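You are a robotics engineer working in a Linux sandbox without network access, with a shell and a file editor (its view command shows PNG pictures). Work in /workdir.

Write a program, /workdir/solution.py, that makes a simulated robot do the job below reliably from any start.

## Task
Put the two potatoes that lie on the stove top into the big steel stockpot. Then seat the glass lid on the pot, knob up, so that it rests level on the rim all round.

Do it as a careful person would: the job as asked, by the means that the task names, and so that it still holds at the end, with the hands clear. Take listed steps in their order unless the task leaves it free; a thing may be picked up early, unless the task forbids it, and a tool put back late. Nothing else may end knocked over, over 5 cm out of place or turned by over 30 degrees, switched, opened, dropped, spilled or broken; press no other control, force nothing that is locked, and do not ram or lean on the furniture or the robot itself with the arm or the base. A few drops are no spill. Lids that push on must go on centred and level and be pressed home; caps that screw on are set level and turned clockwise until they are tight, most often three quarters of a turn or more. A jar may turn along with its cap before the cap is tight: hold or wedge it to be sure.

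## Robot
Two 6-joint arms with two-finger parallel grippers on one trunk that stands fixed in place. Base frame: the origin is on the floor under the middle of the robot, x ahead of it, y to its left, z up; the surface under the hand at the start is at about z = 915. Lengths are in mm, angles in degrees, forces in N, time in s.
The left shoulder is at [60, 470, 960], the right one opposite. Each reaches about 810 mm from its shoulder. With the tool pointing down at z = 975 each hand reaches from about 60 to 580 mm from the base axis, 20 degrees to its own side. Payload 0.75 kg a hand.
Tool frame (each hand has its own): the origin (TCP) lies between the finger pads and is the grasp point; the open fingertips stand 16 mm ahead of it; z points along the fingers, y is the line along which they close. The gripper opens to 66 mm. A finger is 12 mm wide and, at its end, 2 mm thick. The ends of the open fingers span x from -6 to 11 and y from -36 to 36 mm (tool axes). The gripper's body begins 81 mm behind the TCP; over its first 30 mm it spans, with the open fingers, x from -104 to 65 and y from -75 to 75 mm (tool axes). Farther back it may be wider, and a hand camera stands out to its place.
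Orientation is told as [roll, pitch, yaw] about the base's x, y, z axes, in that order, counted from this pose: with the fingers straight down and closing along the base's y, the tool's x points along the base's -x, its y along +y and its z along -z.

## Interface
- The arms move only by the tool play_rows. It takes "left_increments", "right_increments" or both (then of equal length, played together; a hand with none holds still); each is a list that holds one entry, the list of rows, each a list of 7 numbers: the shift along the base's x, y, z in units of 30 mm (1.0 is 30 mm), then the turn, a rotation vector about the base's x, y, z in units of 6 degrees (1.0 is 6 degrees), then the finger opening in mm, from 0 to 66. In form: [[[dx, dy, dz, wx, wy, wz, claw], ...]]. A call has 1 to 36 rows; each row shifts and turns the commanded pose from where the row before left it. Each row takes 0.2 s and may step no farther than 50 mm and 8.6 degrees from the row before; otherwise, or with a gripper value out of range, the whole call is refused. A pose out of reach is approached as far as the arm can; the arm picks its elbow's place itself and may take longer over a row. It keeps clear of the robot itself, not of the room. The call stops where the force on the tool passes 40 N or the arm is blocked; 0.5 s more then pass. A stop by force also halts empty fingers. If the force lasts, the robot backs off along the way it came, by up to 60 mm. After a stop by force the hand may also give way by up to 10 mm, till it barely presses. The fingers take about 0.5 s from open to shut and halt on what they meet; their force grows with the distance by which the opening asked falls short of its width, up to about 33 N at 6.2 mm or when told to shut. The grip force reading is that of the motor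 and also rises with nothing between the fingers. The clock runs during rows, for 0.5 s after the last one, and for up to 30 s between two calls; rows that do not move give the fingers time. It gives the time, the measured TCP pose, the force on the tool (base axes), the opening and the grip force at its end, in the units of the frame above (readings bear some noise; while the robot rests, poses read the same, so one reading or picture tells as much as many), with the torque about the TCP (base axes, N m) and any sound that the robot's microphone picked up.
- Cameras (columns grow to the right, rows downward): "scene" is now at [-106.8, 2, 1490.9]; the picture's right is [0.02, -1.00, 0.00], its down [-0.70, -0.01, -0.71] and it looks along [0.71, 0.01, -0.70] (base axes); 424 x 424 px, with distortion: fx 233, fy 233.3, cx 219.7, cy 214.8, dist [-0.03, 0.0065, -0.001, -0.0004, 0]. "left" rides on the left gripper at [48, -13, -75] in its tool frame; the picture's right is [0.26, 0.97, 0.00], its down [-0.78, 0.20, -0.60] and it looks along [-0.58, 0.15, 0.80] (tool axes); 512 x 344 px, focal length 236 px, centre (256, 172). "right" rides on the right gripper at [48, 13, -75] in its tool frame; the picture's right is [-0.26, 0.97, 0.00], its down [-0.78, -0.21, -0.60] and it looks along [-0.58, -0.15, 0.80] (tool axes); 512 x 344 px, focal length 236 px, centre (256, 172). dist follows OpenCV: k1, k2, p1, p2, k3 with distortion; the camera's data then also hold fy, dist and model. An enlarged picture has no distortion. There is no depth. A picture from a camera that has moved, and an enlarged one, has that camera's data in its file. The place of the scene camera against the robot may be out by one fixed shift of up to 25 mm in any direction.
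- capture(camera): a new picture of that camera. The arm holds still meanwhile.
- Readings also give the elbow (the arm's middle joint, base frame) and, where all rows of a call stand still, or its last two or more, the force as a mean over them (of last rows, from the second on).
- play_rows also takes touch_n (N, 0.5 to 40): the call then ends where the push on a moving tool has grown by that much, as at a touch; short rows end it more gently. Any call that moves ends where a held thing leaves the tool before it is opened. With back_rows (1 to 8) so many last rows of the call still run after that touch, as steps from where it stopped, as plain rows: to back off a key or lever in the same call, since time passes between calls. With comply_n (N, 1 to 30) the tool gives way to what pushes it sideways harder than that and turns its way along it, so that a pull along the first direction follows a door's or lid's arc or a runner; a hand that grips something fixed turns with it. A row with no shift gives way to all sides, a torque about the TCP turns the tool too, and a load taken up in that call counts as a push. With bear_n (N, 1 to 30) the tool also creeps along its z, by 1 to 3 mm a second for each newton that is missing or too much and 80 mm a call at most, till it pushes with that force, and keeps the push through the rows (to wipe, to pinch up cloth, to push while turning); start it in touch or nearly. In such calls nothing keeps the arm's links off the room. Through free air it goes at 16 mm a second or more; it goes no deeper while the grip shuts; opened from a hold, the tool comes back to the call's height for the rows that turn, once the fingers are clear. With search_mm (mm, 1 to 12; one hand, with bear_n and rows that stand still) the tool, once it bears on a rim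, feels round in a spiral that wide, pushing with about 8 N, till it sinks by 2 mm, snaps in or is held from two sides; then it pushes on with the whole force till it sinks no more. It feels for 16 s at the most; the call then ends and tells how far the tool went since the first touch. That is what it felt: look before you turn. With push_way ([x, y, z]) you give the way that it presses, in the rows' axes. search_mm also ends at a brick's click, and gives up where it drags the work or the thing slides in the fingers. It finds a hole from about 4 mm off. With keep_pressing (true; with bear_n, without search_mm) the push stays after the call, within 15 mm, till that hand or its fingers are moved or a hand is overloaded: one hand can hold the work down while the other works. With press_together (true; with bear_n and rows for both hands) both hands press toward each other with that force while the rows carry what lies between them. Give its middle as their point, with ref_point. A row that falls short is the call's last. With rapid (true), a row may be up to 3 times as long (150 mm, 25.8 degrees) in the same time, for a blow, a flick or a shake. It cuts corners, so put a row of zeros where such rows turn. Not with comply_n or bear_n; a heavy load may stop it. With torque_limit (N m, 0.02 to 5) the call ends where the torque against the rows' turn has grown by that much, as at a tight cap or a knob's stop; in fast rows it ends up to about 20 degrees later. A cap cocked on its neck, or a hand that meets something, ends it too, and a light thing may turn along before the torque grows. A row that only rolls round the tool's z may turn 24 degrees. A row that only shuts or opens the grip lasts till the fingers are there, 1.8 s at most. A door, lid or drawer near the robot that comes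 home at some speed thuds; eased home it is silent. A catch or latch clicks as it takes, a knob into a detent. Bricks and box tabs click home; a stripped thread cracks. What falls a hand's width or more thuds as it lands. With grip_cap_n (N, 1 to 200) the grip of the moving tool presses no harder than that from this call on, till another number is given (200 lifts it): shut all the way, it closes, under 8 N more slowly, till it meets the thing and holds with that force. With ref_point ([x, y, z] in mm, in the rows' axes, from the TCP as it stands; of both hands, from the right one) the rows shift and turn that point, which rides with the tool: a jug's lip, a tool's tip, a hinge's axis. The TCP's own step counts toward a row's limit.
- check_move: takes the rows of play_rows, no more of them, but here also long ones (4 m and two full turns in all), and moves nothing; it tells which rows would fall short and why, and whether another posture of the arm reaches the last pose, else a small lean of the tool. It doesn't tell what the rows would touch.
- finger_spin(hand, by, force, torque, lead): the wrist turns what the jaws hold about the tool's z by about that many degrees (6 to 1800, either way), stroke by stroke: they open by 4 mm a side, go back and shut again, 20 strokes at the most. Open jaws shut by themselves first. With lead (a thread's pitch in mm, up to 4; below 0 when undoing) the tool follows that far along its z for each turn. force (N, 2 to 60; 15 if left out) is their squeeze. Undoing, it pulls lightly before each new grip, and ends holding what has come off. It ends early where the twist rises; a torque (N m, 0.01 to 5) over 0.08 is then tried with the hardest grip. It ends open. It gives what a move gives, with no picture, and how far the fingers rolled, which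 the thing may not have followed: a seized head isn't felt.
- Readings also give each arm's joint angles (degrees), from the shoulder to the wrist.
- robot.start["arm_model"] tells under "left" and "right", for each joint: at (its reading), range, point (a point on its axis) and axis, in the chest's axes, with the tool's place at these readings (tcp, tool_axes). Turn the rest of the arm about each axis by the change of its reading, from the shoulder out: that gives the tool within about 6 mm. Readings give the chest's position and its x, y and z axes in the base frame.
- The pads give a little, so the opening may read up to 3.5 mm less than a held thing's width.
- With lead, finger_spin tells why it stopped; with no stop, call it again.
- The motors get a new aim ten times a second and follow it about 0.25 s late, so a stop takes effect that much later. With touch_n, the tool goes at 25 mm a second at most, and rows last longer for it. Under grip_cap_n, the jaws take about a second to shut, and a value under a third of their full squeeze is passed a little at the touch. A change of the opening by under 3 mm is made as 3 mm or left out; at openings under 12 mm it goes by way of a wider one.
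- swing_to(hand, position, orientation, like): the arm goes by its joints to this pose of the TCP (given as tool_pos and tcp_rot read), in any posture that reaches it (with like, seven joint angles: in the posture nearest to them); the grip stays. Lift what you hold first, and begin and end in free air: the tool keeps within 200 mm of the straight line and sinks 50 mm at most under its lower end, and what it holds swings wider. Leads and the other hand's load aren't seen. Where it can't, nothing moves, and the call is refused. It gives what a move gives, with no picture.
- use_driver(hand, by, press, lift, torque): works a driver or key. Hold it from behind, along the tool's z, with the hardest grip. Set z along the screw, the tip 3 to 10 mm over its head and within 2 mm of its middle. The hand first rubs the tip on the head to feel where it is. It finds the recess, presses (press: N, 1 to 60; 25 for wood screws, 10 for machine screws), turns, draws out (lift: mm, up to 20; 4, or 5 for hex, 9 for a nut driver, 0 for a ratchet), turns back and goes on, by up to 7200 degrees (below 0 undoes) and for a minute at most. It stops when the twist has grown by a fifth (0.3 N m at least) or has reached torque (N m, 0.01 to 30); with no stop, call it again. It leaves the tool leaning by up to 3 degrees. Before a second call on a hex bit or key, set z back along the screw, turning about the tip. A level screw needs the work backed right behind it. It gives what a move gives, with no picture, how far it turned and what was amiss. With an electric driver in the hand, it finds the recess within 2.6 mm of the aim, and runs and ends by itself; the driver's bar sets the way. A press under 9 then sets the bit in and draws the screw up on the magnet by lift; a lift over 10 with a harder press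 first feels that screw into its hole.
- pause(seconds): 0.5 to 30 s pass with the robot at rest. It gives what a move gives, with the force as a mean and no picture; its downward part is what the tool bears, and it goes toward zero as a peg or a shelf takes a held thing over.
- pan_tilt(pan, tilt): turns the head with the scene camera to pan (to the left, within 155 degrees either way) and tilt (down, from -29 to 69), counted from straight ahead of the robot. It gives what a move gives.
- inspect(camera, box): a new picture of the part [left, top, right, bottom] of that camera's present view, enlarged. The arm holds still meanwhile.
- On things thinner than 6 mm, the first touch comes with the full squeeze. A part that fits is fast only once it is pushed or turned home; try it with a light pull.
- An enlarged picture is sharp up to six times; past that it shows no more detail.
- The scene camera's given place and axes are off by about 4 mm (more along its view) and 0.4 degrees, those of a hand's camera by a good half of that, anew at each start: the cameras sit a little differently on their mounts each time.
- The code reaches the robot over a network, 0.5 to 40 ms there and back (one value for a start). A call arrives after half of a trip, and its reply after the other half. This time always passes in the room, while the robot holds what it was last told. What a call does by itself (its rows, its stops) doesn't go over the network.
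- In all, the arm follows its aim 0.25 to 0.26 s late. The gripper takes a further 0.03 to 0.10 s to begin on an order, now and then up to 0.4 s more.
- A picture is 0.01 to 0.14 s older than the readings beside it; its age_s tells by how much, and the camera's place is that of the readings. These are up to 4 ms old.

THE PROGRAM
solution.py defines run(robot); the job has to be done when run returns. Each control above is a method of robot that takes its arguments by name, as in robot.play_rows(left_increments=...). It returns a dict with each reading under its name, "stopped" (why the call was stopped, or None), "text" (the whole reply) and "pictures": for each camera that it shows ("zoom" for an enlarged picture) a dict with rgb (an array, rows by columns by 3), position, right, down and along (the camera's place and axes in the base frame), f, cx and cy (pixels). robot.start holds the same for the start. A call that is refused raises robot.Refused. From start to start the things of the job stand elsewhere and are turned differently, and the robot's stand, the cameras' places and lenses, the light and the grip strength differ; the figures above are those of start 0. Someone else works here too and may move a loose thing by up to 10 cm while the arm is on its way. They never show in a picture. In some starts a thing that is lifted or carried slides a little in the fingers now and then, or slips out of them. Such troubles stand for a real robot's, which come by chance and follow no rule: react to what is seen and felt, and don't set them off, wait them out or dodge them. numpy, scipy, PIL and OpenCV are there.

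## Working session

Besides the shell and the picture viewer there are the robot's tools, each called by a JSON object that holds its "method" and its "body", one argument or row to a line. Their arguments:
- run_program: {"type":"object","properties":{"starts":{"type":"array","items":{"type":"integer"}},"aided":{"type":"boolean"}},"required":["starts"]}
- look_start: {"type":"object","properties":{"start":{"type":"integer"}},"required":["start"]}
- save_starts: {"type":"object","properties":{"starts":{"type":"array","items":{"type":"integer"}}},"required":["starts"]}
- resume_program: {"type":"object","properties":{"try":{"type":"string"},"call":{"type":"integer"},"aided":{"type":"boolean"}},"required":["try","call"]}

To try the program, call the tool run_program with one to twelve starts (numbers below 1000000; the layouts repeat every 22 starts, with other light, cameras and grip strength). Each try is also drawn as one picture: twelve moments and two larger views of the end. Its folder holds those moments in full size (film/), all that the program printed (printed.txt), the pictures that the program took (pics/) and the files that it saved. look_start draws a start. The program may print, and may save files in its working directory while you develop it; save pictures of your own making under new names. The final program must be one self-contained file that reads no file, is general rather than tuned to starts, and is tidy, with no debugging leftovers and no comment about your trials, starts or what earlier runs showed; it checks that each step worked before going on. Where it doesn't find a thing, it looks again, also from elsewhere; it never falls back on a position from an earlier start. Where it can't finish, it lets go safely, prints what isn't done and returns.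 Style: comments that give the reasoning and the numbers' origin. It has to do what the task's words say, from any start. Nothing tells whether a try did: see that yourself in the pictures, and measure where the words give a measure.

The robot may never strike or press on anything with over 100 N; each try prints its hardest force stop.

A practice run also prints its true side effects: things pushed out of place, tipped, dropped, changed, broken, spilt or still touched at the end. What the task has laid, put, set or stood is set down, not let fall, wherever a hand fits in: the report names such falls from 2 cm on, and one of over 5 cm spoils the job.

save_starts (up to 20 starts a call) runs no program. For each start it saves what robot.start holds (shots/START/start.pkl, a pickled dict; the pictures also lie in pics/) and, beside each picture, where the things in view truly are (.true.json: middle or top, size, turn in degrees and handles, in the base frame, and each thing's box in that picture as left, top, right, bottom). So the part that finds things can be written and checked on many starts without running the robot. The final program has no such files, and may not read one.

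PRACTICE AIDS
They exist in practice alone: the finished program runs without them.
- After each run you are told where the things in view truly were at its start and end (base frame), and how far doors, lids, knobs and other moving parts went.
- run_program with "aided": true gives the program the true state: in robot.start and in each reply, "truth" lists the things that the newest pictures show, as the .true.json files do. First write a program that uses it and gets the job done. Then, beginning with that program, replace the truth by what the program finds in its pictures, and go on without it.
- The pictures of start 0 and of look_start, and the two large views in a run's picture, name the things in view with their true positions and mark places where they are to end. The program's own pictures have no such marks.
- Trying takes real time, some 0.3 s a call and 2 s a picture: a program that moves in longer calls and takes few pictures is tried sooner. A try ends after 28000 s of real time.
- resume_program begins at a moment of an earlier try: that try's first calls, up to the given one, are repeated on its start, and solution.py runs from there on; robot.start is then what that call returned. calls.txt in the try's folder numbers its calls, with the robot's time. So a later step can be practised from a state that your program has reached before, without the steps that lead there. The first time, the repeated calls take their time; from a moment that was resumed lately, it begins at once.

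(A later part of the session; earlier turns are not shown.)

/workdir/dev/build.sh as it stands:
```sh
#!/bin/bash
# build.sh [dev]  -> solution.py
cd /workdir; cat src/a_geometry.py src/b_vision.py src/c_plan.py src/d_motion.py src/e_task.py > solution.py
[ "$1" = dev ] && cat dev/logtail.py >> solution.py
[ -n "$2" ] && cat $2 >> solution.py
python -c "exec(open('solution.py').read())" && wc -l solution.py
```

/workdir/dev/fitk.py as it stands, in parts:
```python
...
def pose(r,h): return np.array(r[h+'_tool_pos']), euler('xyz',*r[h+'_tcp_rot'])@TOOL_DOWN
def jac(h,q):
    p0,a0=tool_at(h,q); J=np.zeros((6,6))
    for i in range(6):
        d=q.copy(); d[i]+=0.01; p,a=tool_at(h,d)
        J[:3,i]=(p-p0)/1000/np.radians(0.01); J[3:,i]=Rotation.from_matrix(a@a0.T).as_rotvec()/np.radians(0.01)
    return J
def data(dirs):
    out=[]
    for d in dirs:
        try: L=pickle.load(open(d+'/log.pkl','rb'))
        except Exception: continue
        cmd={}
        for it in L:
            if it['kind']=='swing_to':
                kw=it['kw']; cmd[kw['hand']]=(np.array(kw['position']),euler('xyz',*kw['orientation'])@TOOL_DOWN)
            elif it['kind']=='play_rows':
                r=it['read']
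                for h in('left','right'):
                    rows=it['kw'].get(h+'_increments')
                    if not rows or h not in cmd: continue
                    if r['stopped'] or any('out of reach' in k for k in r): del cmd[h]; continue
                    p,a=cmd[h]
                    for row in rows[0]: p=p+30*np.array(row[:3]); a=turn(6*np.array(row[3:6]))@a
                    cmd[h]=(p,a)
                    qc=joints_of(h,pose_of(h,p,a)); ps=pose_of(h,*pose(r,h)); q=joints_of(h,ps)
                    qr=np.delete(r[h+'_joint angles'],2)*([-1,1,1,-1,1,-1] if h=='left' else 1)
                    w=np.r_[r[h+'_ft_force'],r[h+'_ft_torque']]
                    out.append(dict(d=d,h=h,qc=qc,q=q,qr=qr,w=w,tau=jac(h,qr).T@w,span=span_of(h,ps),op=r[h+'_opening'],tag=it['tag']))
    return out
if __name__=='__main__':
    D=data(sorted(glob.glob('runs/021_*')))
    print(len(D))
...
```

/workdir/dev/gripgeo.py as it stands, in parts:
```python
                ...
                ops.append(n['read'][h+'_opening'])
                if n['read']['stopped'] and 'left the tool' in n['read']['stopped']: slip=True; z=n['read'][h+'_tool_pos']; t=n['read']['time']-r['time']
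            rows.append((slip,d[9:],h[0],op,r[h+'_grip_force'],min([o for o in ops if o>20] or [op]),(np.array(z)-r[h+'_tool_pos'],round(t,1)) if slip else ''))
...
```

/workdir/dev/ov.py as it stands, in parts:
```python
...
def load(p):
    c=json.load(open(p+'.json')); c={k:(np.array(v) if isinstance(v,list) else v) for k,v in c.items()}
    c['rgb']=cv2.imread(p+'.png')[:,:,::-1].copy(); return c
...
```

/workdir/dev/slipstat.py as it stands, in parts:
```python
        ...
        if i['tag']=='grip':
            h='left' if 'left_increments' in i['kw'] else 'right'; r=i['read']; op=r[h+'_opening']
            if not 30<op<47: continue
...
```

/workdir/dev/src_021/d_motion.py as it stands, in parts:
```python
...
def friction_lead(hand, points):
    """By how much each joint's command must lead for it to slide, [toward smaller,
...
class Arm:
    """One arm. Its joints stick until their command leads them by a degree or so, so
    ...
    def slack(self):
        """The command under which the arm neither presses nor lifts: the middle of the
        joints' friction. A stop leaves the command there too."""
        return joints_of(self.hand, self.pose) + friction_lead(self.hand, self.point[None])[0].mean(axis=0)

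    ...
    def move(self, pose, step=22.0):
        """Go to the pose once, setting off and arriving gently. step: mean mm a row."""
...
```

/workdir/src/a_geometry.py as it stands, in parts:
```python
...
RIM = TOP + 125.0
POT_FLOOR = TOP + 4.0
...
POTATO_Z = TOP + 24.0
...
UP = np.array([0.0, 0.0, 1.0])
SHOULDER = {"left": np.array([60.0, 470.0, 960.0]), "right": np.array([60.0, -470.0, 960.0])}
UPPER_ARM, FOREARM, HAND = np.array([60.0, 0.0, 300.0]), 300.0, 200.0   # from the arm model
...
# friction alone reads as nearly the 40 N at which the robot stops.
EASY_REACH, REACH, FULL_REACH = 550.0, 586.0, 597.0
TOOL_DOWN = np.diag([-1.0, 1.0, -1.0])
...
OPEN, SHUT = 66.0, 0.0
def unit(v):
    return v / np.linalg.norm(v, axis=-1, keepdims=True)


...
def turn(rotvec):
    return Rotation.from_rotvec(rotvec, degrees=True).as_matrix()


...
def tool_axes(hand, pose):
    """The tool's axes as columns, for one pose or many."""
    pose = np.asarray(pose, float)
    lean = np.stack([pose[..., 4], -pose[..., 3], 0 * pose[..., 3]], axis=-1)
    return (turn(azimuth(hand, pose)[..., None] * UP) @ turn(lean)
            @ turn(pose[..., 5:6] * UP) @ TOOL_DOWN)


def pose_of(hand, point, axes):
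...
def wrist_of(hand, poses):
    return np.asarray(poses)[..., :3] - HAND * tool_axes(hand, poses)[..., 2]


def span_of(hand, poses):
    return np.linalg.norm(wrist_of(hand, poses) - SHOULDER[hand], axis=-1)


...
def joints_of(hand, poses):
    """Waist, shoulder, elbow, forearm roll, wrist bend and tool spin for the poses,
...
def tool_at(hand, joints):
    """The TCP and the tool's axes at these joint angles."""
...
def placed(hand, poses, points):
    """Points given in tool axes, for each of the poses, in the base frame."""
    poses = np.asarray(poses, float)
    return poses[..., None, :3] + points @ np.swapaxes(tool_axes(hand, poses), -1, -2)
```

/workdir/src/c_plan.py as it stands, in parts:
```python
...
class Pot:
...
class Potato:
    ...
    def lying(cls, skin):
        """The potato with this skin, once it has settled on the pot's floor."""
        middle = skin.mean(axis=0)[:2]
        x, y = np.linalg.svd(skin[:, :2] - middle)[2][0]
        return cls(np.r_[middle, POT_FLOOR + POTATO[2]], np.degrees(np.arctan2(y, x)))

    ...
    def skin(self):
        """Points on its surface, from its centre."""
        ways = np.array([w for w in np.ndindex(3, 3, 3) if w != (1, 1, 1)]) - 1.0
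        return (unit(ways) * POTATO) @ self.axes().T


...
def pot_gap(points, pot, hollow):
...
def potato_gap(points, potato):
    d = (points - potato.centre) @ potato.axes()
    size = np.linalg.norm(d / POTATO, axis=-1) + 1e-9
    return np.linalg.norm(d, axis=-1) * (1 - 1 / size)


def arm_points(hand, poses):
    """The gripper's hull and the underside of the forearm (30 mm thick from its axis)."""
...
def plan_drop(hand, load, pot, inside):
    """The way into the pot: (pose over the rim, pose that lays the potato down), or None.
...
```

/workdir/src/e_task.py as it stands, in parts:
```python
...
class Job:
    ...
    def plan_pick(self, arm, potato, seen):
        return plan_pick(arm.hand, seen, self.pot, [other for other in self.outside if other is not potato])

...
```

```bash
cd /workdir && cat > dev/fitk3.py <<'E'
exec(open('dev/fitk.py').read().split("if __name__")[0])
D=data(['runs/021_start4009'])
for x in [x for x in D if x['h']=='right'][:60]:
    R=turn(-x['qr'][0]*UP); J=jac(x['h'],x['qr'])
    print('%3.0f op%2.0f'%(x['span'],x['op']),'q',np.round(x['qr'][1:5]),'lead',x['qc']-x['q'],'F',np.round(R@x['w'][:3],1),'T',R@x['w'][3:])
E
python dev/fitk3.py
```

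```text
466 op66 q [-9. 91.  0. 98.] lead [ 0.19  0.06 -0.83  0.01 -0.15 -0.22] F [-11.2  -1.6  -6.9] T [ 0.05  0.48 -0.01]
462 op66 q [-9. 92.  0. 98.] lead [ 0.46 -1.66  0.02 -0.09 -0.19  0.47] F [14.8 -1.   7.6] T [-0.08  0.43  0.04]
463 op66 q [-10.  92.   0.  98.] lead [ 0.21 -1.73 -0.71  0.   -0.16  0.03] F [ 1.9 -1.4 -6.7] T [ 0.05 -0.01  0.05]
403 op66 q [-10. 108.   0.  82.] lead [ 0.13 -0.07  0.12 -0.1  -0.26  0.18] F [0.8 0.4 7. ] T [ 0.05  0.4  -0.05]
373 op66 q [ -9. 115.   0.  74.] lead [ 0.25  0.21  0.03 -0.09 -0.35  0.4 ] F [ 1.7 -2.   5.8] T [-0.01  0.43  0.03]
352 op66 q [ -6. 120.   0.  66.] lead [ 0.31  0.05  0.22 -0.12 -0.47  0.26] F [ 2.4 -1.5  6.8] T [0.02 0.47 0.06]
352 op52 q [ -6. 120.   0.  66.] lead [ 0.3  -0.01  0.2  -0.12 -0.39  0.25] F [-1.6 -1.5  9. ] T [0.11 0.37 0.02]
460 op52 q [-11.  92.  -0.  99.] lead [-0.14 -0.24 -0.71 -0.03  0.05 -0.29] F [-9.8 -0.1 -9.8] T [ 0.11 -0.23 -0.03]
575 op52 q [ 30.  48. -31.  78.] lead [ 0.1  -0.72 -0.52 -0.58 -0.38  0.25] F [-25.9  -0.3 -11.6] T [0.1  0.04 0.04]
574 op52 q [ 30.  48. -32.  78.] lead [-0.14 -3.41  0.12 -0.49 -0.36  0.09] F [27.7  1.6  6.9] T [ 0.17  0.23 -0.09]
575 op52 q [ 30.  48. -32.  78.] lead [-0.27 -3.66  0.17  0.08 -0.53 -0.31] F [ 9.   0.9 -5.8] T [-0.16 -0.41  0.19]
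565 op52 q [ 31.  54. -32.  74.] lead [-0.08 -0.33 -0.47 -0.54 -0.02  0.13] F [-0.2  0.9  2.6] T [ 0.13  0.39 -0.21]
561 op52 q [ 33.  56. -32.  73.] lead [-0.13 -0.59  0.1  -0.43 -0.48  0.32] F [4.1 0.6 4.9] T [ 0.09  0.41 -0.24]
555 op52 q [ 35.  58. -33.  70.] lead [-0.06 -0.6   0.03 -0.46 -0.23  0.36] F [3.9 2.9 4.9] T [ 0.06  0.44 -0.2 ]
552 op52 q [ 38.  60. -33.  68.] lead [-0.1   0.17 -0.39 -0.14 -0.02  0.16] F [-11.3   0.9   4.7] T [ 0.18  0.46 -0.29]
552 op52 q [ 38.  60. -34.  67.] lead [ 0.37  0.82  0.64  0.7  -0.16 -0.07] F [ 8.4 -1.5 14.9] T [ 0.16  0.39 -0.2 ]
550 op52 q [ 39.  61. -34.  66.] lead [ 0.53  1.13  0.86  1.28  0.14 -0.62] F [-3.7 -2.4 13.4] T [-0.08 -0.45  0.14]
551 op52 q [ 39.  61. -34.  66.] lead [ 1.03  1.43  1.03  2.42  0.27 -0.97] F [ 4.8 -5.8 17.3] T [-0.18 -0.39  0.05]
551 op52 q [ 39.  60. -34.  67.] lead [-0.03 -1.08 -0.27 -0.26 -0.35  0.22] F [-22.7  -0.4  -5.4] T [-0.08 -0.35  0.27]
551 op66 q [ 39.  60. -34.  67.] lead [-0.04 -1.12 -0.22  0.   -0.41  0.01] F [-6.9 -0.3  0.8] T [ 0.04  0.36 -0.21]
555 op66 q [ 35.  58. -32.  70.] lead [ 0.16 -2.9  -0.7   0.1   0.19 -0.22] F [ 6.5 -1.1 -5.6] T [-0.1  -0.08  0.04]
555 op66 q [ 36.  58. -32.  70.] lead [ 0.22 -0.4  -0.52 -0.42  0.14  0.32] F [-22.8  -0.7  -4.9] T [ 0.14 -0.41  0.24]
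559 op66 q [ 33.  56. -32.  72.] lead [ 0.17 -2.84 -0.79 -0.26  0.24 -0.25] F [-0.3 -1.3 -8.3] T [ 0.06 -0.4   0.19]
567 op66 q [ 31.  53. -32.  75.] lead [ 0.23 -2.94 -0.37 -0.31 -0.06  0.01] F [-0.9 -1.  -8. ] T [-0.15 -0.35  0.19]
575 op66 q [ 30.  48. -32.  78.] lead [ 0.23 -3.   -0.29 -0.52 -0.07 -0.12] F [ 2.2 -0.9 -8. ] T [ 0.09 -0.4   0.25]
574 op66 q [ 21.  48.  -0. 108.] lead [-0.08 -2.36 -0.1   0.19  0.52 -0.06] F [25.1  1.5 11.3] T [-0.14 -0.43  0.  ]
457 op66 q [-26.  93.   0. 112.] lead [-0.14 -1.13  0.    0.1   0.33 -0.02] F [10.8  1.6  8.4] T [-0.04 -0.5  -0.04]
539 op66 q [12. 66. 14. 98.] lead [-0.13 -0.05 -0.87  0.32  0.02 -0.28] F [-17.5   0.3 -10.1] T [-0.12 -0.02 -0.08]
558 op66 q [ 18.  57.  16. 103.] lead [-0.08 -0.08 -0.87  0.15  0.17 -0.41] F [-20.5   0.9 -12.7] T [-0.03 -0.38 -0.16]
514 op66 q [17. 75. 14. 86.] lead [ 0.15 -0.35  0.33  0.02 -0.59 -0.07] F [2.8 0.  7. ] T [0.15 0.43 0.06]
490 op66 q [17. 83. 15. 77.] lead [ 0.23 -0.29  0.25  0.3  -0.61  0.1 ] F [ 3.2 -0.   7.1] T [0.01 0.4  0.12]
474 op66 q [19. 88. 16. 70.] lead [ 0.15 -0.24  0.21  0.34 -0.4  -0.11] F [ 2.9 -1.4  6.5] T [-0.07  0.46  0.11]
474 op55 q [19. 88. 16. 70.] lead [ 0.14 -0.24  0.1   0.23 -0.25 -0.15] F [ 3.5 -2.  10. ] T [-0.01  0.37  0.07]
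554 op55 q [ 17.  59.  15. 102.] lead [-0.2  -0.32 -0.89  0.55  0.41  0.23] F [-20.1   0.8 -13.9] T [-0.06 -0.5  -0.06]
584 op55 q [33. 42. 21. 78.] lead [ 0.06 -0.42 -0.95  0.51 -0.16 -0.03] F [-27.3  -0.5 -13.4] T [0.   0.17 0.09]
571 op55 q [32. 50. 21. 73.] lead [ 0.21 -2.95 -0.42  0.31 -0.04 -0.06] F [33.3 -0.4  6.8] T [-0.1   0.42  0.13]
562 op54 q [33. 55. 21. 69.] lead [ 0.11 -0.25 -0.53  0.33  0.16 -0.24] F [ 4.6 -0.9  5.2] T [-0.13  0.47  0.11]
554 op54 q [34. 59. 22. 66.] lead [ 0.13 -0.35 -0.33  0.33 -0.01  0.08] F [3.4 0.3 5.5] T [-0.09  0.44  0.14]
547 op54 q [36. 62. 22. 63.] lead [ 0.02 -0.07 -0.55  0.32  0.24 -0.22] F [ 2.4 -1.6  8.1] T [-0.13  0.54  0.17]
546 op54 q [36. 62. 23. 62.] lead [ 0.02  0.35  0.39 -0.2  -0.48 -0.3 ] F [ 5.  -0.1 13.9] T [-0.11  0.61  0.14]
544 op54 q [36. 63. 24. 61.] lead [ 0.06  1.18  0.51 -0.86 -0.08 -0.21] F [ 7.8 -1.2 19.3] T [0.12 0.53 0.15]
545 op54 q [36. 63. 24. 61.] lead [-0.03 -1.21 -0.26 -0.01 -0.05  0.04] F [1.2 0.4 0.9] T [-0.15 -0.23 -0.09]
544 op66 q [36. 63. 24. 61.] lead [ 0.01 -1.19 -0.3  -0.02 -0.04  0.08] F [-2.  -0.1 -1.2] T [-0.02 -0.32 -0.13]
554 op66 q [34. 59. 22. 66.] lead [-0.06 -2.76 -0.96 -0.12  0.32  0.34] F [-0.5 -0.  -8.3] T [ 0.08 -0.43 -0.16]
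563 op66 q [33. 55. 21. 70.] lead [-0.   -2.89 -0.68 -0.08 -0.01  0.36] F [-0.3  0.6 -9.4] T [ 0.1  -0.41 -0.12]
572 op66 q [32. 50. 21. 73.] lead [-0.17 -2.93 -0.54  0.28  0.02  0.14] F [-1.   0.2 -8.1] T [ 0.15 -0.44 -0.11]
584 op66 q [33. 42. 21. 78.] lead [-0.21 -0.36 -0.83  0.34  0.28  0.26] F [-28.    0.9 -12.5] T [ 0.12 -0.34 -0.1 ]
574 op66 q [ 21.  48.   0. 108.] lead [ 0.2  -2.16 -0.39 -0.01  0.42  0.21] F [12.9 -0.6  2.8] T [ 0.09 -0.46  0.02]
458 op66 q [-25.  93.   0. 112.] lead [-0.21 -1.19 -0.    0.02  0.5   0.13] F [10.  -0.1  8.9] T [ 0.03 -0.31  0.05]
569 op66 q [18. 51. -0. 81.] lead [ 0.3  -1.27  0.51  0.08 -0.98  0.46] F [-20.2  -0.7 -12.9] T [-0.03  0.23  0.01]
568 op66 q [18. 52.  0. 80.] lead [ 0.16 -3.22  0.61  0.41 -0.75  0.27] F [21.3  0.6 10.4] T [-0.11  0.43 -0.05]
566 op66 q [17. 53.  0. 80.] lead [-0.12 -3.11  0.48  0.12  0.38  0.26] F [23.7  0.8 11.2] T [ 0.08 -0.42  0.01]
568 op66 q [22. 52.  0. 76.] lead [ 0.24 -1.27  0.45 -0.05 -1.11  0.19] F [-21.2  -1.2 -10.7] T [0.02 0.47 0.09]
565 op66 q [25. 54. -0. 70.] lead [ 0.25 -1.32  1.33  0.06 -0.94  0.3 ] F [ 1.7 -0.8  7. ] T [-0.03  0.5  -0.07]
564 op66 q [25. 54.  0. 72.] lead [ 0.33 -1.46  1.58  0.17 -0.63  0.39] F [-2.9 -0.8  0.9] T [-0.11 -0.42  0.  ]
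563 op66 q [25. 54.  0. 71.] lead [ 0.09 -3.5   1.37 -0.24 -1.08  0.49] F [24.4  0.5  8.5] T [-0.1   0.47  0.  ]
564 op66 q [25. 54. -0. 70.] lead [ 0.28 -3.77  0.8  -0.08 -1.04  0.48] F [14.7 -0.7  2.3] T [0.04 0.47 0.02]
564 op40 q [25. 54. -0. 70.] lead [ 0.24 -3.5   0.71 -0.16 -0.63  0.47] F [14.  -0.1  1.4] T [-0.04  0.03  0.02]
582 op40 q [28. 44. -0. 79.] lead [ 0.14 -1.34 -0.79  0.45  0.22  0.16] F [-28.   -1.  -18.4] T [-0.13 -0.43  0.01]
585 op40 q [29. 41.  0. 80.] lead [ 0.15 -1.94  0.41  0.13 -0.52 -0.01] F [-29.1   0.5 -20. ] T [-0.08 -0.45 -0.1 ]
```

```bash
cd /workdir && cat dev/tmc.py; cat dev/sub.py; python - <<'E'
import json,glob,numpy as np
for s in range(22):
    t=json.load(open(glob.glob(f'shots/{s}/pics/*scene*.true.json')[0]))
    t=t if isinstance(t,list) else t.get('things',t)
    p=[x for x in t if x['name']=='stockpot'][0]
    c=p['centre']; print(s,c,round(np.hypot(c[0]-60,c[1]+470)),round(np.hypot(c[0]-60,c[1]-470)),end=' | ')
E
```

```text
import sys
sys.argv=sys.argv; exec(open('dev/tcover.py').read().split("def one(s)")[0])
def sample(i):
    r=np.random.default_rng(i)
    pot=Pot(np.array([r.uniform(360,605),r.uniform(-135,-5),RIM]),90. if r.random()<.4 else r.uniform(-25,25))
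    while 1:
        lid=np.array([r.uniform(380,635),pot.centre[1]+r.uniform(230,335),TOP])
        if flat_distance(lid,pot.centre)>235 and lid[1]<285: break
    while 1:
        ps=[Potato(np.array([r.uniform(*a),pot.centre[1]-r.uniform(70,290),POTATO_Z]),r.uniform(0,180)) for a in((300,550),(410,665))]
        if all(flat_distance(p.centre,pot.centre)>165 and p.centre[1]>-400 for p in ps) and flat_distance(ps[0].centre,ps[1].centre)>98: break
    return pot,lid,ps
def one(i):
    pot,lid,ps=sample(i); ins=[]; msg=[]; left=list(ps)
    for k in range(2):
        pl=None
        for h in('right','left'):
            for q in sorted(left,key=lambda p:flat_distance(p.centre,SHOULDER[h])):
                pl=plan_pick(h,q,pot,[o for o in left if o is not q])
                if pl: break
            if pl: break
        if pl is None: msg.append('NOPICK %s'%[(np.r_[p.centre[:2],p.yaw]) for p in left]); break
        left=[o for o in left if o is not q]
        o,g=pl; A=tool_axes(h,g); load=(q.centre+q.skin()-g[:3])@A
        gp=pot_gap(arm_points(h,g),pot,False).min()
        e=Rotation.from_matrix(turn(-q.yaw*UP)@A@TOOL_DOWN).as_euler('ZXY',degrees=True); e[0]=(e[0]+90)%180-90
        if gp<8 or h=='left' or abs(e[0])>1 or abs(e[1])>16: msg.append('%s pickgap %.0f %s st %.0f at %s'%(h,gp,e,o[3]-g[3],np.r_[q.centre[:2],q.yaw]))
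        d=plan_drop(h,load,pot,ins)
        if d is None: msg.append('NODROP%d %s %s %s'%(k,h,np.r_[q.centre[:2],q.yaw],g[3:])); break
        sk=placed(h,d[1],load); fall=sk.mean(0)[2]-POT_FLOOR-25.5
        if fall>15: msg.append('fall %.0f'%fall)
        if ins and potato_gap(sk,ins[0]).min()<3: msg.append('pg %.0f'%potato_gap(sk,ins[0]).min())
        ins.append(Potato.lying(sk))
    l=lidcase(lid,pot)
    if not l.strip().isdigit() and l.strip()!='R': msg.append('LID%s %s'%(l,lid[:2]))
    return (i,pot.centre[:2],round(pot.yaw),msg) if msg else None
if __name__=='__main__':
    a,b=map(int,sys.argv[1:3])
    with Pool(2) as P:
        for r in P.imap(one,range(a,b)):
            if r: print(*r,flush=True)
def sub(f,a,b):
    s=open(f).read(); assert s.count(a)==1,(f,a,s.count(a)); open(f,'w').write(s.replace(a,b))
A,B,C,D,T=['/workdir/src/'+n+'.py' for n in('a_geometry','b_vision','c_plan','d_motion','e_task')]
0 [441.0, -47.0, 978.0] 569 642 | 1 [593.0, -43.0, 978.0] 683 740 | 2 [461.0, -81.0, 978.0] 559 681 | 3 [594.0, -50.0, 978.0] 679 745 | 4 [371.0, -130.0, 978.0] 461 676 | 5 [491.0, -122.0, 978.0] 554 732 | 6 [569.0, -30.0, 978.0] 673 713 | 7 [501.0, -54.0, 978.0] 606 685 | 8 [539.0, -76.0, 978.0] 620 726 | 9 [465.0, -73.0, 978.0] 567 677 | 10 [536.0, -45.0, 978.0] 638 701 | 11 [500.0, -37.0, 978.0] 617 671 | 12 [530.0, -30.0, 978.0] 644 686 | 13 [543.0, -80.0, 978.0] 621 732 | 14 [540.0, -87.0, 978.0] 614 735 | 15 [447.0, -29.0, 978.0] 587 631 | 16 [541.0, -30.0, 978.0] 652 694 | 17 [391.0, -10.0, 978.0] 567 583 | 18 [438.0, -46.0, 978.0] 568 640 | 19 [450.0, -63.0, 978.0] 564 660 | 20 [367.0, -80.0, 978.0] 496 630 | 21 [416.0, -30.0, 978.0] 566 614 | 
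```

```bash
cd /workdir && cat > dev/stops.py <<'E'
exec(open('dev/fitk.py').read().split("def data")[0])
# every stop: span, and all calls' span histogram
allsp=[];st=[]
for d in sorted(glob.glob('runs/01[4-7]_*')+glob.glob('runs/021_*')+glob.glob('runs/026_*')):
    try: L=pickle.load(open(d+'/log.pkl','rb'))
    except Exception: continue
    row=[]
    for it in L:
        if it['kind']=='play_rows':
            r=it['read']; h='left' if 'left_increments' in it['kw'] else 'right'
            sp=span_of(h,pose_of(h,*pose(r,h))); allsp.append(sp)
            oor=[k for k in r if 'out of reach' in k]
            if oor: row.append('OOR%s%.0f'%(h[0],sp))
            if r['stopped'] and 'left the tool' not in r['stopped']: st.append(sp); row.append('%s%.0f:%s'%(h[0],sp,it['tag'][:8]))
    if row: print(d[5:],int(d.split('start')[1])%22,' '.join(row))
b=[540,570,575,580,584,588,592,596,600,610]
print(b);print(np.histogram(allsp,b)[0]);print(np.histogram(st,b)[0])
E
python dev/stops.py
```

```text
015_start1006 16 r582:lower
016_start2003 1 r590:lay_in_p r596:lay_in_p l581:set_lid l579:set_lid
016_start2005 3 r594:lay_in_p r593:lay_in_p l584:set_lid
016_start2007 5 l588:set_lid l588:set_lid l584:set_lid l581:set_lid l579:set_lid l578:set_lid
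016_start2008 6 r589:lay_in_p r590:lay_in_p r593:lay_in_p r596:lay_in_p r596:lay_in_p r597:lay_in_p r597:lower r596:lower r597:lay_in_p
017_start3008 16 r583:lay_in_p
021_start4005 1 r593:lay_in_p r594:lay_in_p r593:lay_in_p r593:lay_in_p
021_start4007 3 r589:lay_in_p r590:lay_in_p r590:lay_in_p r594:lay_in_p r595:lay_in_p r595:lay_in_p r595:lay_in_p r592:lay_in_p
021_start4009 5 l594:set_lid l593:set_lid l594:set_lid l591:set_lid l583:set_lid l583:set_lid l583:set_lid l580:lower
021_start4010 6 r590:lay_in_p r590:lay_in_p r591:lay_in_p r591:lay_in_p r591:lay_in_p r592:lay_in_p r592:lay_in_p r589:lay_in_p
026_start5022 6 r587:lay_in_p r588:lay_in_p r593:lay_in_p r589:lay_in_p r587:lay_in_p r588:lay_in_p r588:lay_in_p r592:lay_in_p r589:lay_in_p r588:lay_in_p
[540, 570, 575, 580, 584, 588, 592, 596, 600, 610]
[2214  350  404  463  202  117  112   25    3]
[ 0  0  4  8  7 19 19  5  0]
```

```bash
cd /workdir && cat > dev/tail_probe.py <<'E'

def run(robot):
    np.set_printoptions(precision=1,suppress=True,linewidth=200)
    a=Arm(robot,"right")
    if a.opening<62: a.claw=SHUT
    def show(t,want=None): print(t,a.reading['time'],a.pose, round(span_of("right",a.pose),1),a.reading['right_ft_force'],(a.reading['stopped'] or '')[:200],[k[:24] for k in a.reading if 'out of reach' in k],'' if want is None else a.pose-want)
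    def sync(j):
        p,ax=tool_at(a.hand,j)
        ang=Rotation.from_matrix(ax@TOOL_DOWN).as_euler("xyz",degrees=True)
        try:
            a.reading=robot.swing_to(hand=a.hand,position=p.tolist(),orientation=ang.tolist(),like=a.reading["right_joint angles"])
            a.aim=j; show('sync')
        except robot.Refused as e: print('refused',e)
    show('start')
    p0=a.pose; j=a.slack()
    if span_of('right',p0)>598:
        q=p0.copy(); q[:3]-=10*unit(wrist_of('right',p0)-SHOULDER['right']); j=joints_of('right',q)+friction_lead('right',q[None,:3])[0].mean(axis=0)
    sync(j)
    p0=a.pose
    for dz in ((-30,-60,-30,0) if p0[2]>1050 else (30,60,90,120)):
        w=p0+[0,0,dz,dz*0.12,0,0]
        ok=a.move(w,12); show('move %d'%dz,w)
        if not ok: sync(a.slack())
E
dev/build.sh dev dev/tail_probe.py
```

```text
1448 solution.py
```

{"method": "resume_program", "body": {
  "try": "runs/025_start5022",
  "call": 68,
  "aided": true
}}

```text
start 5022: the program ran to its end; ended at 81 s after 6 calls; force stops 2, the hardest at 40 N; side effects: potato is still touched; picture: runs/034_start5022/film.png
truly, at the start (base frame, mm): potato middle [660.0, -302.0, 936.0], turned 47.0 degrees; stockpot middle [569.0, -30.0, 978.0], turned 90.0 degrees; potato middle [485.0, -268.0, 939.0], turned 150.0 degrees; stockpot lid middle [570.0, 266.0, 940.0], turned 104.0 degrees; oven mitt middle [630.0, -465.0, 943.0]
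truly, at the end (base frame, mm): potato middle [622.0, -35.0, 1080.0], turned 65.0 degrees; stockpot middle [569.0, -30.0, 978.0], turned 90.0 degrees; potato middle [599.0, 36.0, 944.0], turned 179.0 degrees; stockpot lid middle [570.0, 266.0, 940.0], turned 104.0 degrees; oven knob middle [970.0, -92.0, 1112.0], turned to 0.0 degrees (shut 0.0, open 300.0); back right burner knob middle [970.0, -212.0, 1112.0], turned to 0.0 degrees (shut 0.0, open 270.0); cooktop light button middle [687.0, -253.0, 1432.0], slid to -0.0 (shut 0.0, open 3.0); back left burner knob middle [970.0, 218.0, 1112.0], turned to 0.0 degrees (shut 0.0, open 270.0); front right burner knob middle [970.0, -312.0, 1112.0], turned to 0.0 degrees (shut 0.0, open 270.0); vent fan button middle [687.0, -315.0, 1432.0], slid to -0.0 (shut 0.0, open 3.0)
truly, parts that move: oven knob turns from 0 (shut) to 300 (open) degrees: 0 at the start, 0 to 0 on the way, 0 at the end; back right burner knob turns from 0 (shut) to 270 (open) degrees: 0 at the start, 0 to 0 on the way, 0 at the end; cooktop light button slides from 0 (shut) to 3 (open) mm: -0 at the start, -0 to -0 on the way, -0 at the end; back left burner knob turns from 0 (shut) to 270 (open) degrees: 0 at the start, 0 to 0 on the way, 0 at the end; vent fan button slides from 0 (shut) to 3 (open) mm: -0 at the start, -0 to -0 on the way, -0 at the end; front right burner knob turns from 0 (shut) to 270 (open) degrees: 0 at the start, 0 to 0 on the way, 0 at the end; microwave turntable turns from 0 (shut) to 360 (open) degrees: 0 at the start, 0 to 0 on the way, 0 at the end
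start 75.0 [ 611.8  -31.9 1093.7   54.9  -11.9   18.8] 596.1 [27.1, 26.8, 7.0]  [] 
sync 75.5 [ 611.2  -32.5 1096.5   55.2  -11.8   18.8] 595.5 [-4.2, -4.0, -3.5] stopped (right hand): the force on the tool passed its limit at 40 N (the readings are from after the stop); the commanded pose is now the measured one [] 
move -30 76.7 [ 611.6  -33.  1055.8   50.6  -11.7   18.9] 593.5 [4.4, 4.5, 5.8]  [] [  0.4  -0.5 -10.7  -1.1   0.    0.1]
move -60 77.6 [ 611.1  -32.5 1036.9   48.1  -11.5   18.6] 594.0 [-25.6, -23.7, -10.9]  [] [-0.1  0.   0.4  0.1  0.2 -0.1]
move -30 78.7 [ 610.9  -32.5 1046.9   49.2  -11.5   18.7] 594.0 [-26.0, -24.7, -11.6] stopped in row 3 (right hand): the force on the tool passed its limit at 40 N (the readings are from after the stop); the commanded pose is now the measured one [] [ -0.3   0.  -19.6  -2.4   0.3  -0.1]
sync 79.4 [ 610.2  -33.1 1045.9   48.8  -11.5   18.8] 594.2 [-20.6, -17.6, -10.5]  [] 
move 0 80.9 [ 611.9  -31.6 1090.3   54.6  -11.5   18.8] 595.8 [-0.9, 0.1, -10.1]  [] [ 0.7  0.9 -6.2 -0.6  0.2  0. ]
```

{"method": "resume_program", "body": {
  "try": "runs/025_start5022",
  "call": 79,
  "aided": true
}}

```text
start 5022: the program ran to its end; ended at 94 s after 9 calls; force stops 4, the hardest at 40 N; side effects: none; picture: runs/035_start5022/film.png
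truly, at the start (base frame, mm): potato middle [660.0, -302.0, 936.0], turned 47.0 degrees; stockpot middle [569.0, -30.0, 978.0], turned 90.0 degrees; potato middle [485.0, -268.0, 939.0], turned 150.0 degrees; stockpot lid middle [570.0, 266.0, 940.0], turned 104.0 degrees; oven mitt middle [630.0, -465.0, 943.0]
truly, at the end (base frame, mm): potato middle [647.0, -17.0, 941.0], turned 70.0 degrees; stockpot middle [583.0, -22.0, 978.0], turned 92.0 degrees; potato middle [610.0, 45.0, 944.0], turned -180.0 degrees; stockpot lid middle [570.0, 266.0, 940.0], turned 104.0 degrees; oven knob middle [970.0, -92.0, 1112.0], turned to 0.0 degrees (shut 0.0, open 300.0); back right burner knob middle [970.0, -212.0, 1112.0], turned to 0.0 degrees (shut 0.0, open 270.0); back left burner knob middle [970.0, 218.0, 1112.0], turned to 0.0 degrees (shut 0.0, open 270.0); oven mitt middle [630.0, -465.0, 943.0]; oven door middle [430.0, 3.0, 582.0], turned to -0.0 degrees (shut 0.0, open 88.0)
truly, parts that move: oven knob turns from 0 (shut) to 300 (open) degrees: 0 at the start, 0 to 0 on the way, 0 at the end; back right burner knob turns from 0 (shut) to 270 (open) degrees: 0 at the start, 0 to 0 on the way, 0 at the end; oven door turns from 0 (shut) to 88 (open) degrees: -0 at the start, -0 to -0 on the way, -0 at the end; back left burner knob turns from 0 (shut) to 270 (open) degrees: 0 at the start, 0 to 0 on the way, 0 at the end
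start 85.5 [642.6  -7.3 953.9  49.7 -11.5  19. ] 605.6 [-1.6, -0.1, 2.2]  ['right hand out of reach,'] 
sync 86.6 [636.3 -13.1 953.5  49.8 -11.5  18.8] 596.8 [23.8, 22.7, 6.1]  [] 
move 30 87.6 [634.6 -13.1 965.   50.8 -11.6  18.8] 595.2 [-26.2, -23.9, -4.1] stopped in row 3 (right hand): the force on the tool passed its limit at 40 N (the readings are from after the stop); the commanded pose is now the measured one [] [ -1.7   0.  -18.5  -2.6  -0.1  -0.1]
sync 88.3 [634.8 -13.4 963.4  50.6 -11.7  18.8] 595.4 [9.5, 8.2, 0.6]  [] 
move 60 89.4 [634.1 -14.6 970.9  51.  -11.9  18.7] 594.7 [-8.0, -7.1, 1.3] stopped in row 3 (right hand): the force on the tool passed its limit at 40 N (the readings are from after the stop); the commanded pose is now the measured one [] [ -2.2  -1.5 -42.6  -6.   -0.4  -0.1]
sync 90.1 [633.7 -14.9 968.7  50.8 -11.8  18.8] 594.3 [-4.3, -3.2, -2.9]  [] 
move 90 91.2 [632.5 -15.7 979.2  51.8 -11.8  19. ] 592.6 [-25.7, -23.6, -4.3] stopped in row 3 (right hand): the force on the tool passed its limit at 40 N (the readings are from after the stop); the commanded pose is now the measured one [] [ -3.8  -2.6 -64.3  -8.8  -0.3   0.2]
sync 92.0 [632.5 -15.9 979.2  51.7 -11.8  19. ] 592.8 [13.0, 9.8, 2.7]  [] 
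move 120 93.0 [631.1 -17.6 986.8  52.3 -11.9  19.1] 590.8 [-24.2, -24.1, -5.1] stopped in row 3 (right hand): the force on the tool passed its limit at 40 N (the readings are from after the stop); the commanded pose is now the measured one [] [ -5.2  -4.5 -86.7 -11.9  -0.4   0.3]
sync 93.8 [631.3 -18.3 984.   51.8 -12.1  19.1] 591.3 [16.5, 15.8, 3.5]  []
```

```bash
cd /workdir
cat > dev/tspan.py <<'E'
import sys
exec(open('dev/tcover.py').read().split("def one(s)")[0])
G=globals()
def one(a):
    (px,py),lim,i=a
    G['FULL_REACH']=lim
    r=np.random.default_rng(i); pot=Pot(np.array([px,py,RIM]),0.); ins=[]; out=[]
    for k,xy in enumerate(((450,-250),(620,-280))):
        q=Potato(np.array([*xy,POTATO_Z]),r.uniform(0,180)); h='right'
        o,g=plan_pick(h,q,pot,[]); load=(q.centre+q.skin()-g[:3])@tool_axes(h,g)
        d=plan_drop(h,load,pot,ins)
        if d is None: out.append('NONE'); break
        way=d[1]+np.linspace(0,1,9)[:,None]*(d[0]-d[1])
        sk=placed(h,d[1],load); fall=sk.mean(0)[2]-POT_FLOOR-25.5
        sp=span_of(h,way)
        out.append('gap %3.0f/%3.0f fall %2.0f span %3.0f %3.0f %3.0f lean %2.0f-%2.0f pg %3.0f'%(pot_gap(arm_points(h,way),pot,True).min(),pot_gap(placed(h,way,load),pot,True).min(),fall,sp[0],sp[4],sp[8],d[1][3],d[0][3],potato_gap(sk,ins[0]).min() if ins else 0))
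        ins.append(Potato.lying(sk))
    return a,out
if __name__=='__main__':
    jobs=[(p,l,i) for p in((593,-43),(569,-30)) for i in range(3) for l in(597.,588.,582.)]
    with Pool(2) as P:
        for a,o in P.imap(one,jobs): print(a,' | '.join(o),flush=True)
E
python dev/tspan.py
```

```text
((593, -43), 597.0, 0) gap   8/ 16 fall 13 span 596 593 595 lean 48-59 pg   0 | gap   6/ 17 fall 11 span 596 593 596 lean 45-60 pg   7
((593, -43), 588.0, 0) gap   3/ 18 fall 13 span 588 582 582 lean 50-60 pg   0 | gap   1/ 19 fall 12 span 588 584 588 lean 48-64 pg  10
((593, -43), 582.0, 0) gap  -0/ 22 fall 13 span 582 576 576 lean 51-64 pg   0 | gap  -3/ 20 fall 11 span 582 578 581 lean 49-61 pg   7
((593, -43), 597.0, 1) gap   8/ 16 fall 13 span 596 593 595 lean 48-59 pg   0 | gap   6/ 13 fall 11 span 596 588 586 lean 46-60 pg  13
((593, -43), 588.0, 1) gap   3/ 18 fall 13 span 588 582 582 lean 50-60 pg   0 | gap   3/ 17 fall 14 span 587 579 578 lean 51-65 pg  -1
((593, -43), 582.0, 1) gap  -0/ 22 fall 13 span 582 576 576 lean 51-64 pg   0 | gap  -1/ 19 fall 13 span 582 570 564 lean 51-69 pg  -3
((593, -43), 597.0, 2) gap   8/ 16 fall 13 span 596 593 595 lean 48-59 pg   0 | gap   6/ 17 fall 11 span 596 593 596 lean 45-60 pg   7
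((593, -43), 588.0, 2) gap   3/ 18 fall 13 span 588 582 582 lean 50-60 pg   0 | gap   1/ 19 fall 12 span 588 584 588 lean 48-64 pg  10
((593, -43), 582.0, 2) gap  -0/ 22 fall 13 span 582 576 576 lean 51-64 pg   0 | gap  -3/ 20 fall 11 span 582 578 581 lean 49-61 pg   7
((569, -30), 597.0, 0) gap  12/ 18 fall 11 span 593 590 593 lean 45-55 pg   0 | gap  10/ 20 fall 13 span 596 593 596 lean 43-57 pg   6
((569, -30), 588.0, 0) gap   9/ 16 fall 13 span 588 582 583 lean 47-58 pg   0 | gap   7/ 15 fall 11 span 587 579 578 lean 45-61 pg  14
((569, -30), 582.0, 0) gap   5/ 17 fall 13 span 582 577 578 lean 49-59 pg   0 | gap   3/ 15 fall 11 span 581 573 571 lean 47-61 pg  13
((569, -30), 597.0, 1) gap  12/ 18 fall 11 span 593 590 593 lean 45-55 pg   0 | gap  11/ 17 fall 13 span 595 592 595 lean 43-60 pg   1
((569, -30), 588.0, 1) gap   9/ 16 fall 13 span 588 582 583 lean 47-58 pg   0 | gap   7/ 14 fall 11 span 588 579 577 lean 46-61 pg  10
((569, -30), 582.0, 1) gap   5/ 17 fall 13 span 582 577 578 lean 49-59 pg   0 | gap   3/ 15 fall 11 span 582 573 572 lean 47-61 pg  11
((569, -30), 597.0, 2) gap  12/ 18 fall 11 span 593 590 593 lean 45-55 pg   0 | gap  10/ 20 fall 13 span 596 593 596 lean 43-57 pg   6
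((569, -30), 588.0, 2) gap   9/ 16 fall 13 span 588 582 583 lean 47-58 pg   0 | gap   7/ 15 fall 11 span 587 579 578 lean 45-61 pg  14
((569, -30), 582.0, 2) gap   5/ 17 fall 13 span 582 577 578 lean 49-59 pg   0 | gap   3/ 15 fall 11 span 581 573 571 lean 47-61 pg  13
```

```bash
cd /workdir && cat > dev/stops2.py <<'E'
exec(open('dev/fitk.py').read().split("def data")[0])
exec(open('src/d_motion.py').read().split("class Slipped")[0])
np.set_printoptions(precision=1,suppress=True,linewidth=200)
def Q(r,h): return joints_of(h,pose_of(h,*pose(r,h)))
for d in sorted(glob.glob('runs/01[4-8]_*')+glob.glob('runs/02[1-46]_*')):
    try: L=pickle.load(open(d+'/log.pkl','rb'))
    except Exception: continue
    L=[it for it in L if it['kind']=='play_rows']
    for i in range(1,len(L)-1):
        a,b=L[i],L[i+1]
        if not a['read']['stopped'] or b['read']['stopped']: continue
        h='left' if 'left_increments' in a['kw'] else 'right'
        if h+'_increments' not in b['kw']: continue
        q0,q1,q2=Q(L[i-1]['read'],h),Q(a['read'],h),Q(b['read'],h)
        if min(abs(q2-q1)[1:3])<0.4: continue
        p,ax=pose(a['read'],h)
        for row in b['kw'][h+'_increments'][0]: p=p+30*np.array(row[:3]); ax=turn(6*np.array(row[3:6]))@ax
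        lead=friction_lead(h,pose(b['read'],h)[0][None])[0][(q2>q1).astype(int),np.arange(6)]
        pt,at=tool_at(h,q2+lead)
        w=lambda p,a:p-HAND*a[:,2]-SHOULDER[h]
        e=w(pt,at)-w(p,ax); rad=unit(w(pt,at)); side=unit(np.cross(UP,rad)); tan=np.cross(rad,side)
        s=a['read']['stopped']
        print(d[5:],h[0],'slip' if 'left the' in s else 'back' if 'back' in s else 'gave' if 'gave' in s else '    ',b['tag'][:8].ljust(8),'span %3.0f op %2.0f'%(np.linalg.norm(w(*pose(a['read'],h))),a['read'][h+'_opening']),'stopped move',(q1-q0)[1:3],'next',(q2-q1)[1:3],'cmd-measured rad %5.1f up %5.1f side %4.1f'%(e@rad,e@tan,e@side))
E
python dev/stops2.py | head -70
```

```text
016_start2005 l      set_lid  span 584 op 38 stopped move [-0.6  5.1] next [-0.9  1.4] cmd-measured rad   1.2 up  -2.0 side  1.7
016_start2007 l      lower    span 578 op 40 stopped move [-0.1  0.5] next [-1.7  4.2] cmd-measured rad   1.3 up   8.9 side -1.3
016_start2008 r      lay_in_p span 589 op 50 stopped move [-1.7  2.9] next [ 0.9 -1.8] cmd-measured rad   0.6 up   4.2 side  1.3
016_start2008 r      lower    span 590 op 50 stopped move [-0.3  1.4] next [1.2 1.9] cmd-measured rad  -1.4 up   1.1 side -1.0
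016_start2008 r      look_int span 593 op 66 stopped move [-0.2  0.2] next [-20.8  10.8] cmd-measured rad   4.4 up   8.8 side -3.1
016_start2008 r      lower    span 596 op 55 stopped move [-0.1  0.3] next [0.5 4.5] cmd-measured rad  -1.9 up   5.3 side  1.0
016_start2008 r      lay_in_p span 597 op 66 stopped move [-0.6  0.6] next [-4.3  2. ] cmd-measured rad   1.8 up  12.6 side -0.1
017_start3008 r      lay_in_p span 583 op 52 stopped move [-0.1  0.6] next [-0.5 -2. ] cmd-measured rad   0.7 up   8.3 side  0.9
018_start1 r      _reach2  span 595 op 54 stopped move [-1.1  2.6] next [-3.1 -3. ] cmd-measured rad   4.8 up  15.3 side  0.3
018_start1 r      lower    span 594 op 54 stopped move [-0.5  1.8] next [-0.5  3.1] cmd-measured rad   1.0 up  40.5 side -1.4
018_start3 r      _reach2  span 593 op 66 stopped move [-0.1  0.5] next [-1.5 -6.4] cmd-measured rad   4.8 up  24.0 side  0.2
018_start6 r      _reach2  span 597 op 55 stopped move [-1.9  1.2] next [0.6 1.5] cmd-measured rad  -1.1 up   1.9 side -0.6
018_start6 r      lower    span 593 op 55 stopped move [-0.9  2. ] next [0.8 0.5] cmd-measured rad   0.2 up  12.9 side  0.8
018_start6 r      _reach2  span 595 op 55 stopped move [-0.9  0.5] next [-3.1 -4.7] cmd-measured rad   2.5 up  10.2 side  1.2
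018_start6 r      lower    span 590 op 54 stopped move [-1.9  4.4] next [1.  0.6] cmd-measured rad   1.6 up  14.0 side  1.3
021_start4005 r      lay_in_p span 593 op 66 stopped move [-0.1  0.4] next [-0.9 -1. ] cmd-measured rad   4.7 up  16.6 side  1.2
021_start4007 r      lay_in_p span 589 op 52 stopped move [-1.3  1.4] next [ 2.9 -2.3] cmd-measured rad   1.5 up   1.3 side  1.1
021_start4007 r      lower    span 590 op 52 stopped move [-0.9  0.3] next [2.2 1.6] cmd-measured rad  -2.5 up   3.6 side -0.2
021_start4007 r      lay_in_p span 594 op 66 stopped move [-1.9  1.9] next [-0.5  1. ] cmd-measured rad   1.5 up   3.1 side  0.2
021_start4007 r      lay_in_p span 595 op 55 stopped move [-1.8  1. ] next [ 3.4 -1.7] cmd-measured rad   0.0 up  -0.0 side  0.8
021_start4007 r      lay_in_p span 595 op 66 stopped move [-0.2  1.2] next [-4.9  1.8] cmd-measured rad   2.2 up  12.1 side -1.1
021_start4007 r      lay_in_p span 592 op 66 stopped move [-0.9  0.7] next [-0.9 -3.6] cmd-measured rad   4.2 up  14.0 side -0.6
021_start4009 l      lower    span 580 op 40 stopped move [-0.6  2.8] next [-0.6  1.6] cmd-measured rad   3.1 up  19.9 side -1.1
021_start4010 r      lay_in_p span 590 op 52 stopped move [-0.7  1.3] next [ 1.5 -0.8] cmd-measured rad   0.1 up   4.9 side  1.0
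021_start4010 r      lay_in_p span 589 op 66 stopped move [-0.8  2.1] next [-2.5 -2. ] cmd-measured rad   3.9 up  13.1 side -1.2
022_start1 r      lower    span 594 op 55 stopped move [-0.3  1.5] next [0.4 0.9] cmd-measured rad   0.2 up  25.9 side  0.3
022_start1 r      lay_in_p span 594 op 66 stopped move [-1.1  0.9] next [-1.5  1.4] cmd-measured rad   0.7 up   5.3 side  0.1
022_start3 r      lay_in_p span 592 op 66 stopped move [-0.6  1.1] next [-3.6 -0.5] cmd-measured rad   3.6 up  15.0 side  1.4
022_start6 r      lay_in_p span 590 op 45 stopped move [-1.4  1.7] next [ 1.6 -1.1] cmd-measured rad   0.3 up   9.0 side -1.2
022_start6 r      lower    span 591 op 45 stopped move [-0.6  0.3] next [3.1 1.2] cmd-measured rad  -2.3 up   8.3 side -1.2
022_start6 r      lay_in_p span 593 op 54 stopped move [-0.9  3.8] next [ 2.1 -4.8] cmd-measured rad   1.6 up   6.8 side -1.0
022_start6 r      lower    span 597 op 54 stopped move [-0.2  0.5] next [0.9 3.4] cmd-measured rad  -0.7 up   9.7 side  0.1
022_start6 r      lay_in_p span 592 op 66 stopped move [-1.1  0.3] next [-0.6 -0.8] cmd-measured rad   1.1 up   3.6 side -0.8
022_start6 r      look_int span 595 op 66 stopped move [-0.3  0.8] next [-20.   15.8] cmd-measured rad   3.6 up  14.8 side -2.3
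022_start6 r      set_lid  span 578 op 40 stopped move [-0.5  1.3] next [-1.3  0.5] cmd-measured rad   2.2 up   0.9 side  1.5
022_start6 l      set_lid  span 580 op 40 stopped move [-3.   7.9] next [-3.1  5.1] cmd-measured rad   3.1 up   2.5 side -1.6
022_start6 r      set_lid  span 577 op 40 stopped move [-0.4  1.1] next [-0.6 -0.5] cmd-measured rad   1.5 up  -0.2 side  0.6
023_start1 r      lay_in_p span 593 op 66 stopped move [-0.5  0.7] next [-1.3 -1.8] cmd-measured rad   2.6 up  14.1 side  1.5
023_start1 r      lay_in_p span 589 op 66 stopped move [-0.9  1.4] next [-1.7  1.2] cmd-measured rad   2.3 up   6.3 side -2.5
023_start1 r      set_lid  span 556 op 38 stopped move [ -0.2 -11. ] next [ -0.6 -10.9] cmd-measured rad   2.7 up  -5.0 side  2.9
023_start1 r      lower    span 582 op 38 stopped move [-0.2  0.7] next [-1.5  3.6] cmd-measured rad   1.6 up  24.0 side  1.3
023_start1 r      lower    span 577 op 41 stopped move [-0.1  0.7] next [-1.1  3.1] cmd-measured rad   1.9 up  21.9 side -1.2
023_start3 r      lay_in_p span 585 op 55 stopped move [-1.4  1.8] next [1.5 0.8] cmd-measured rad  -1.5 up   2.8 side -1.3
023_start3 r      lay_in_p span 593 op 66 stopped move [-2.   3.5] next [-5.7  5. ] cmd-measured rad   2.0 up   6.6 side  0.6
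023_start6 r      lower    span 594 op 50 stopped move [-0.5  1.5] next [2.6 1.1] cmd-measured rad  -2.0 up   8.9 side -0.1
023_start6 r      set_lid  span 578 op 39 stopped move [-0.1  0.6] next [-1.9  4.8] cmd-measured rad   2.0 up   9.0 side  1.0
023_start6 r      set_lid  span 577 op 39 stopped move [-0.1  0.3] next [-1.1  0.9] cmd-measured rad   0.8 up  -2.5 side  1.1
023_start6 r      set_lid  span 577 op 39 stopped move [-0.1  0. ] next [-1.   5.6] cmd-measured rad   0.5 up   8.8 side  1.1
023_start6 l      set_lid  span 574 op 39 stopped move [-1.3  4.8] next [-2.   1.7] cmd-measured rad   3.1 up   2.7 side -2.7
023_start6 l      set_lid  span 583 op 40 stopped move [-1.2  5.9] next [-4.8  6.6] cmd-measured rad   3.0 up   3.7 side -2.9
023_start6 r      set_lid  span 593 op 39 stopped move [0.  0.5] next [-2.   6.5] cmd-measured rad   1.5 up   9.4 side -1.3
024_start28 r      lay_in_p span 592 op 66 stopped move [-0.5  0.7] next [-3.2 -1. ] cmd-measured rad   3.5 up  12.7 side  1.9
024_start28 r      lay_in_p span 592 op 66 stopped move [-1.2  0.4] next [-1.7 -0.6] cmd-measured rad   1.6 up  14.7 side  1.5
024_start28 r      set_lid  span 584 op 39 stopped move [-0.1  0.2] next [ 1.6 -1.2] cmd-measured rad  -0.5 up   4.1 side  2.9
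024_start6 r      lay_in_p span 593 op 49 stopped move [-0.   0.8] next [-0.4 -1.6] cmd-measured rad   2.7 up  12.6 side  1.2
024_start6 r      lower    span 594 op 49 stopped move [-0.9  0.3] next [3.3 1.9] cmd-measured rad  -1.4 up   4.3 side  0.3
024_start6 r      lay_in_p span 593 op 54 stopped move [-0.2  1.4] next [ 1.3 -0.7] cmd-measured rad  -0.5 up  11.3 side -1.2
024_start6 r      lower    span 594 op 54 stopped move [-0.4  0.3] next [3.4 1.3] cmd-measured rad  -0.9 up   6.8 side -1.9
024_start6 r      lay_in_p span 592 op 66 stopped move [-1.1  0.4] next [-1.3 -1.4] cmd-measured rad   1.6 up   8.8 side  1.2
026_start5022 r      lay_in_p span 587 op 50 stopped move [-1.2  1.3] next [ 2.4 -1.4] cmd-measured rad  -0.1 up   3.1 side  1.3
026_start5022 r      lay_in_p span 588 op 66 stopped move [-1.3  0.6] next [-2.   0.6] cmd-measured rad   1.4 up   5.1 side  1.3
```

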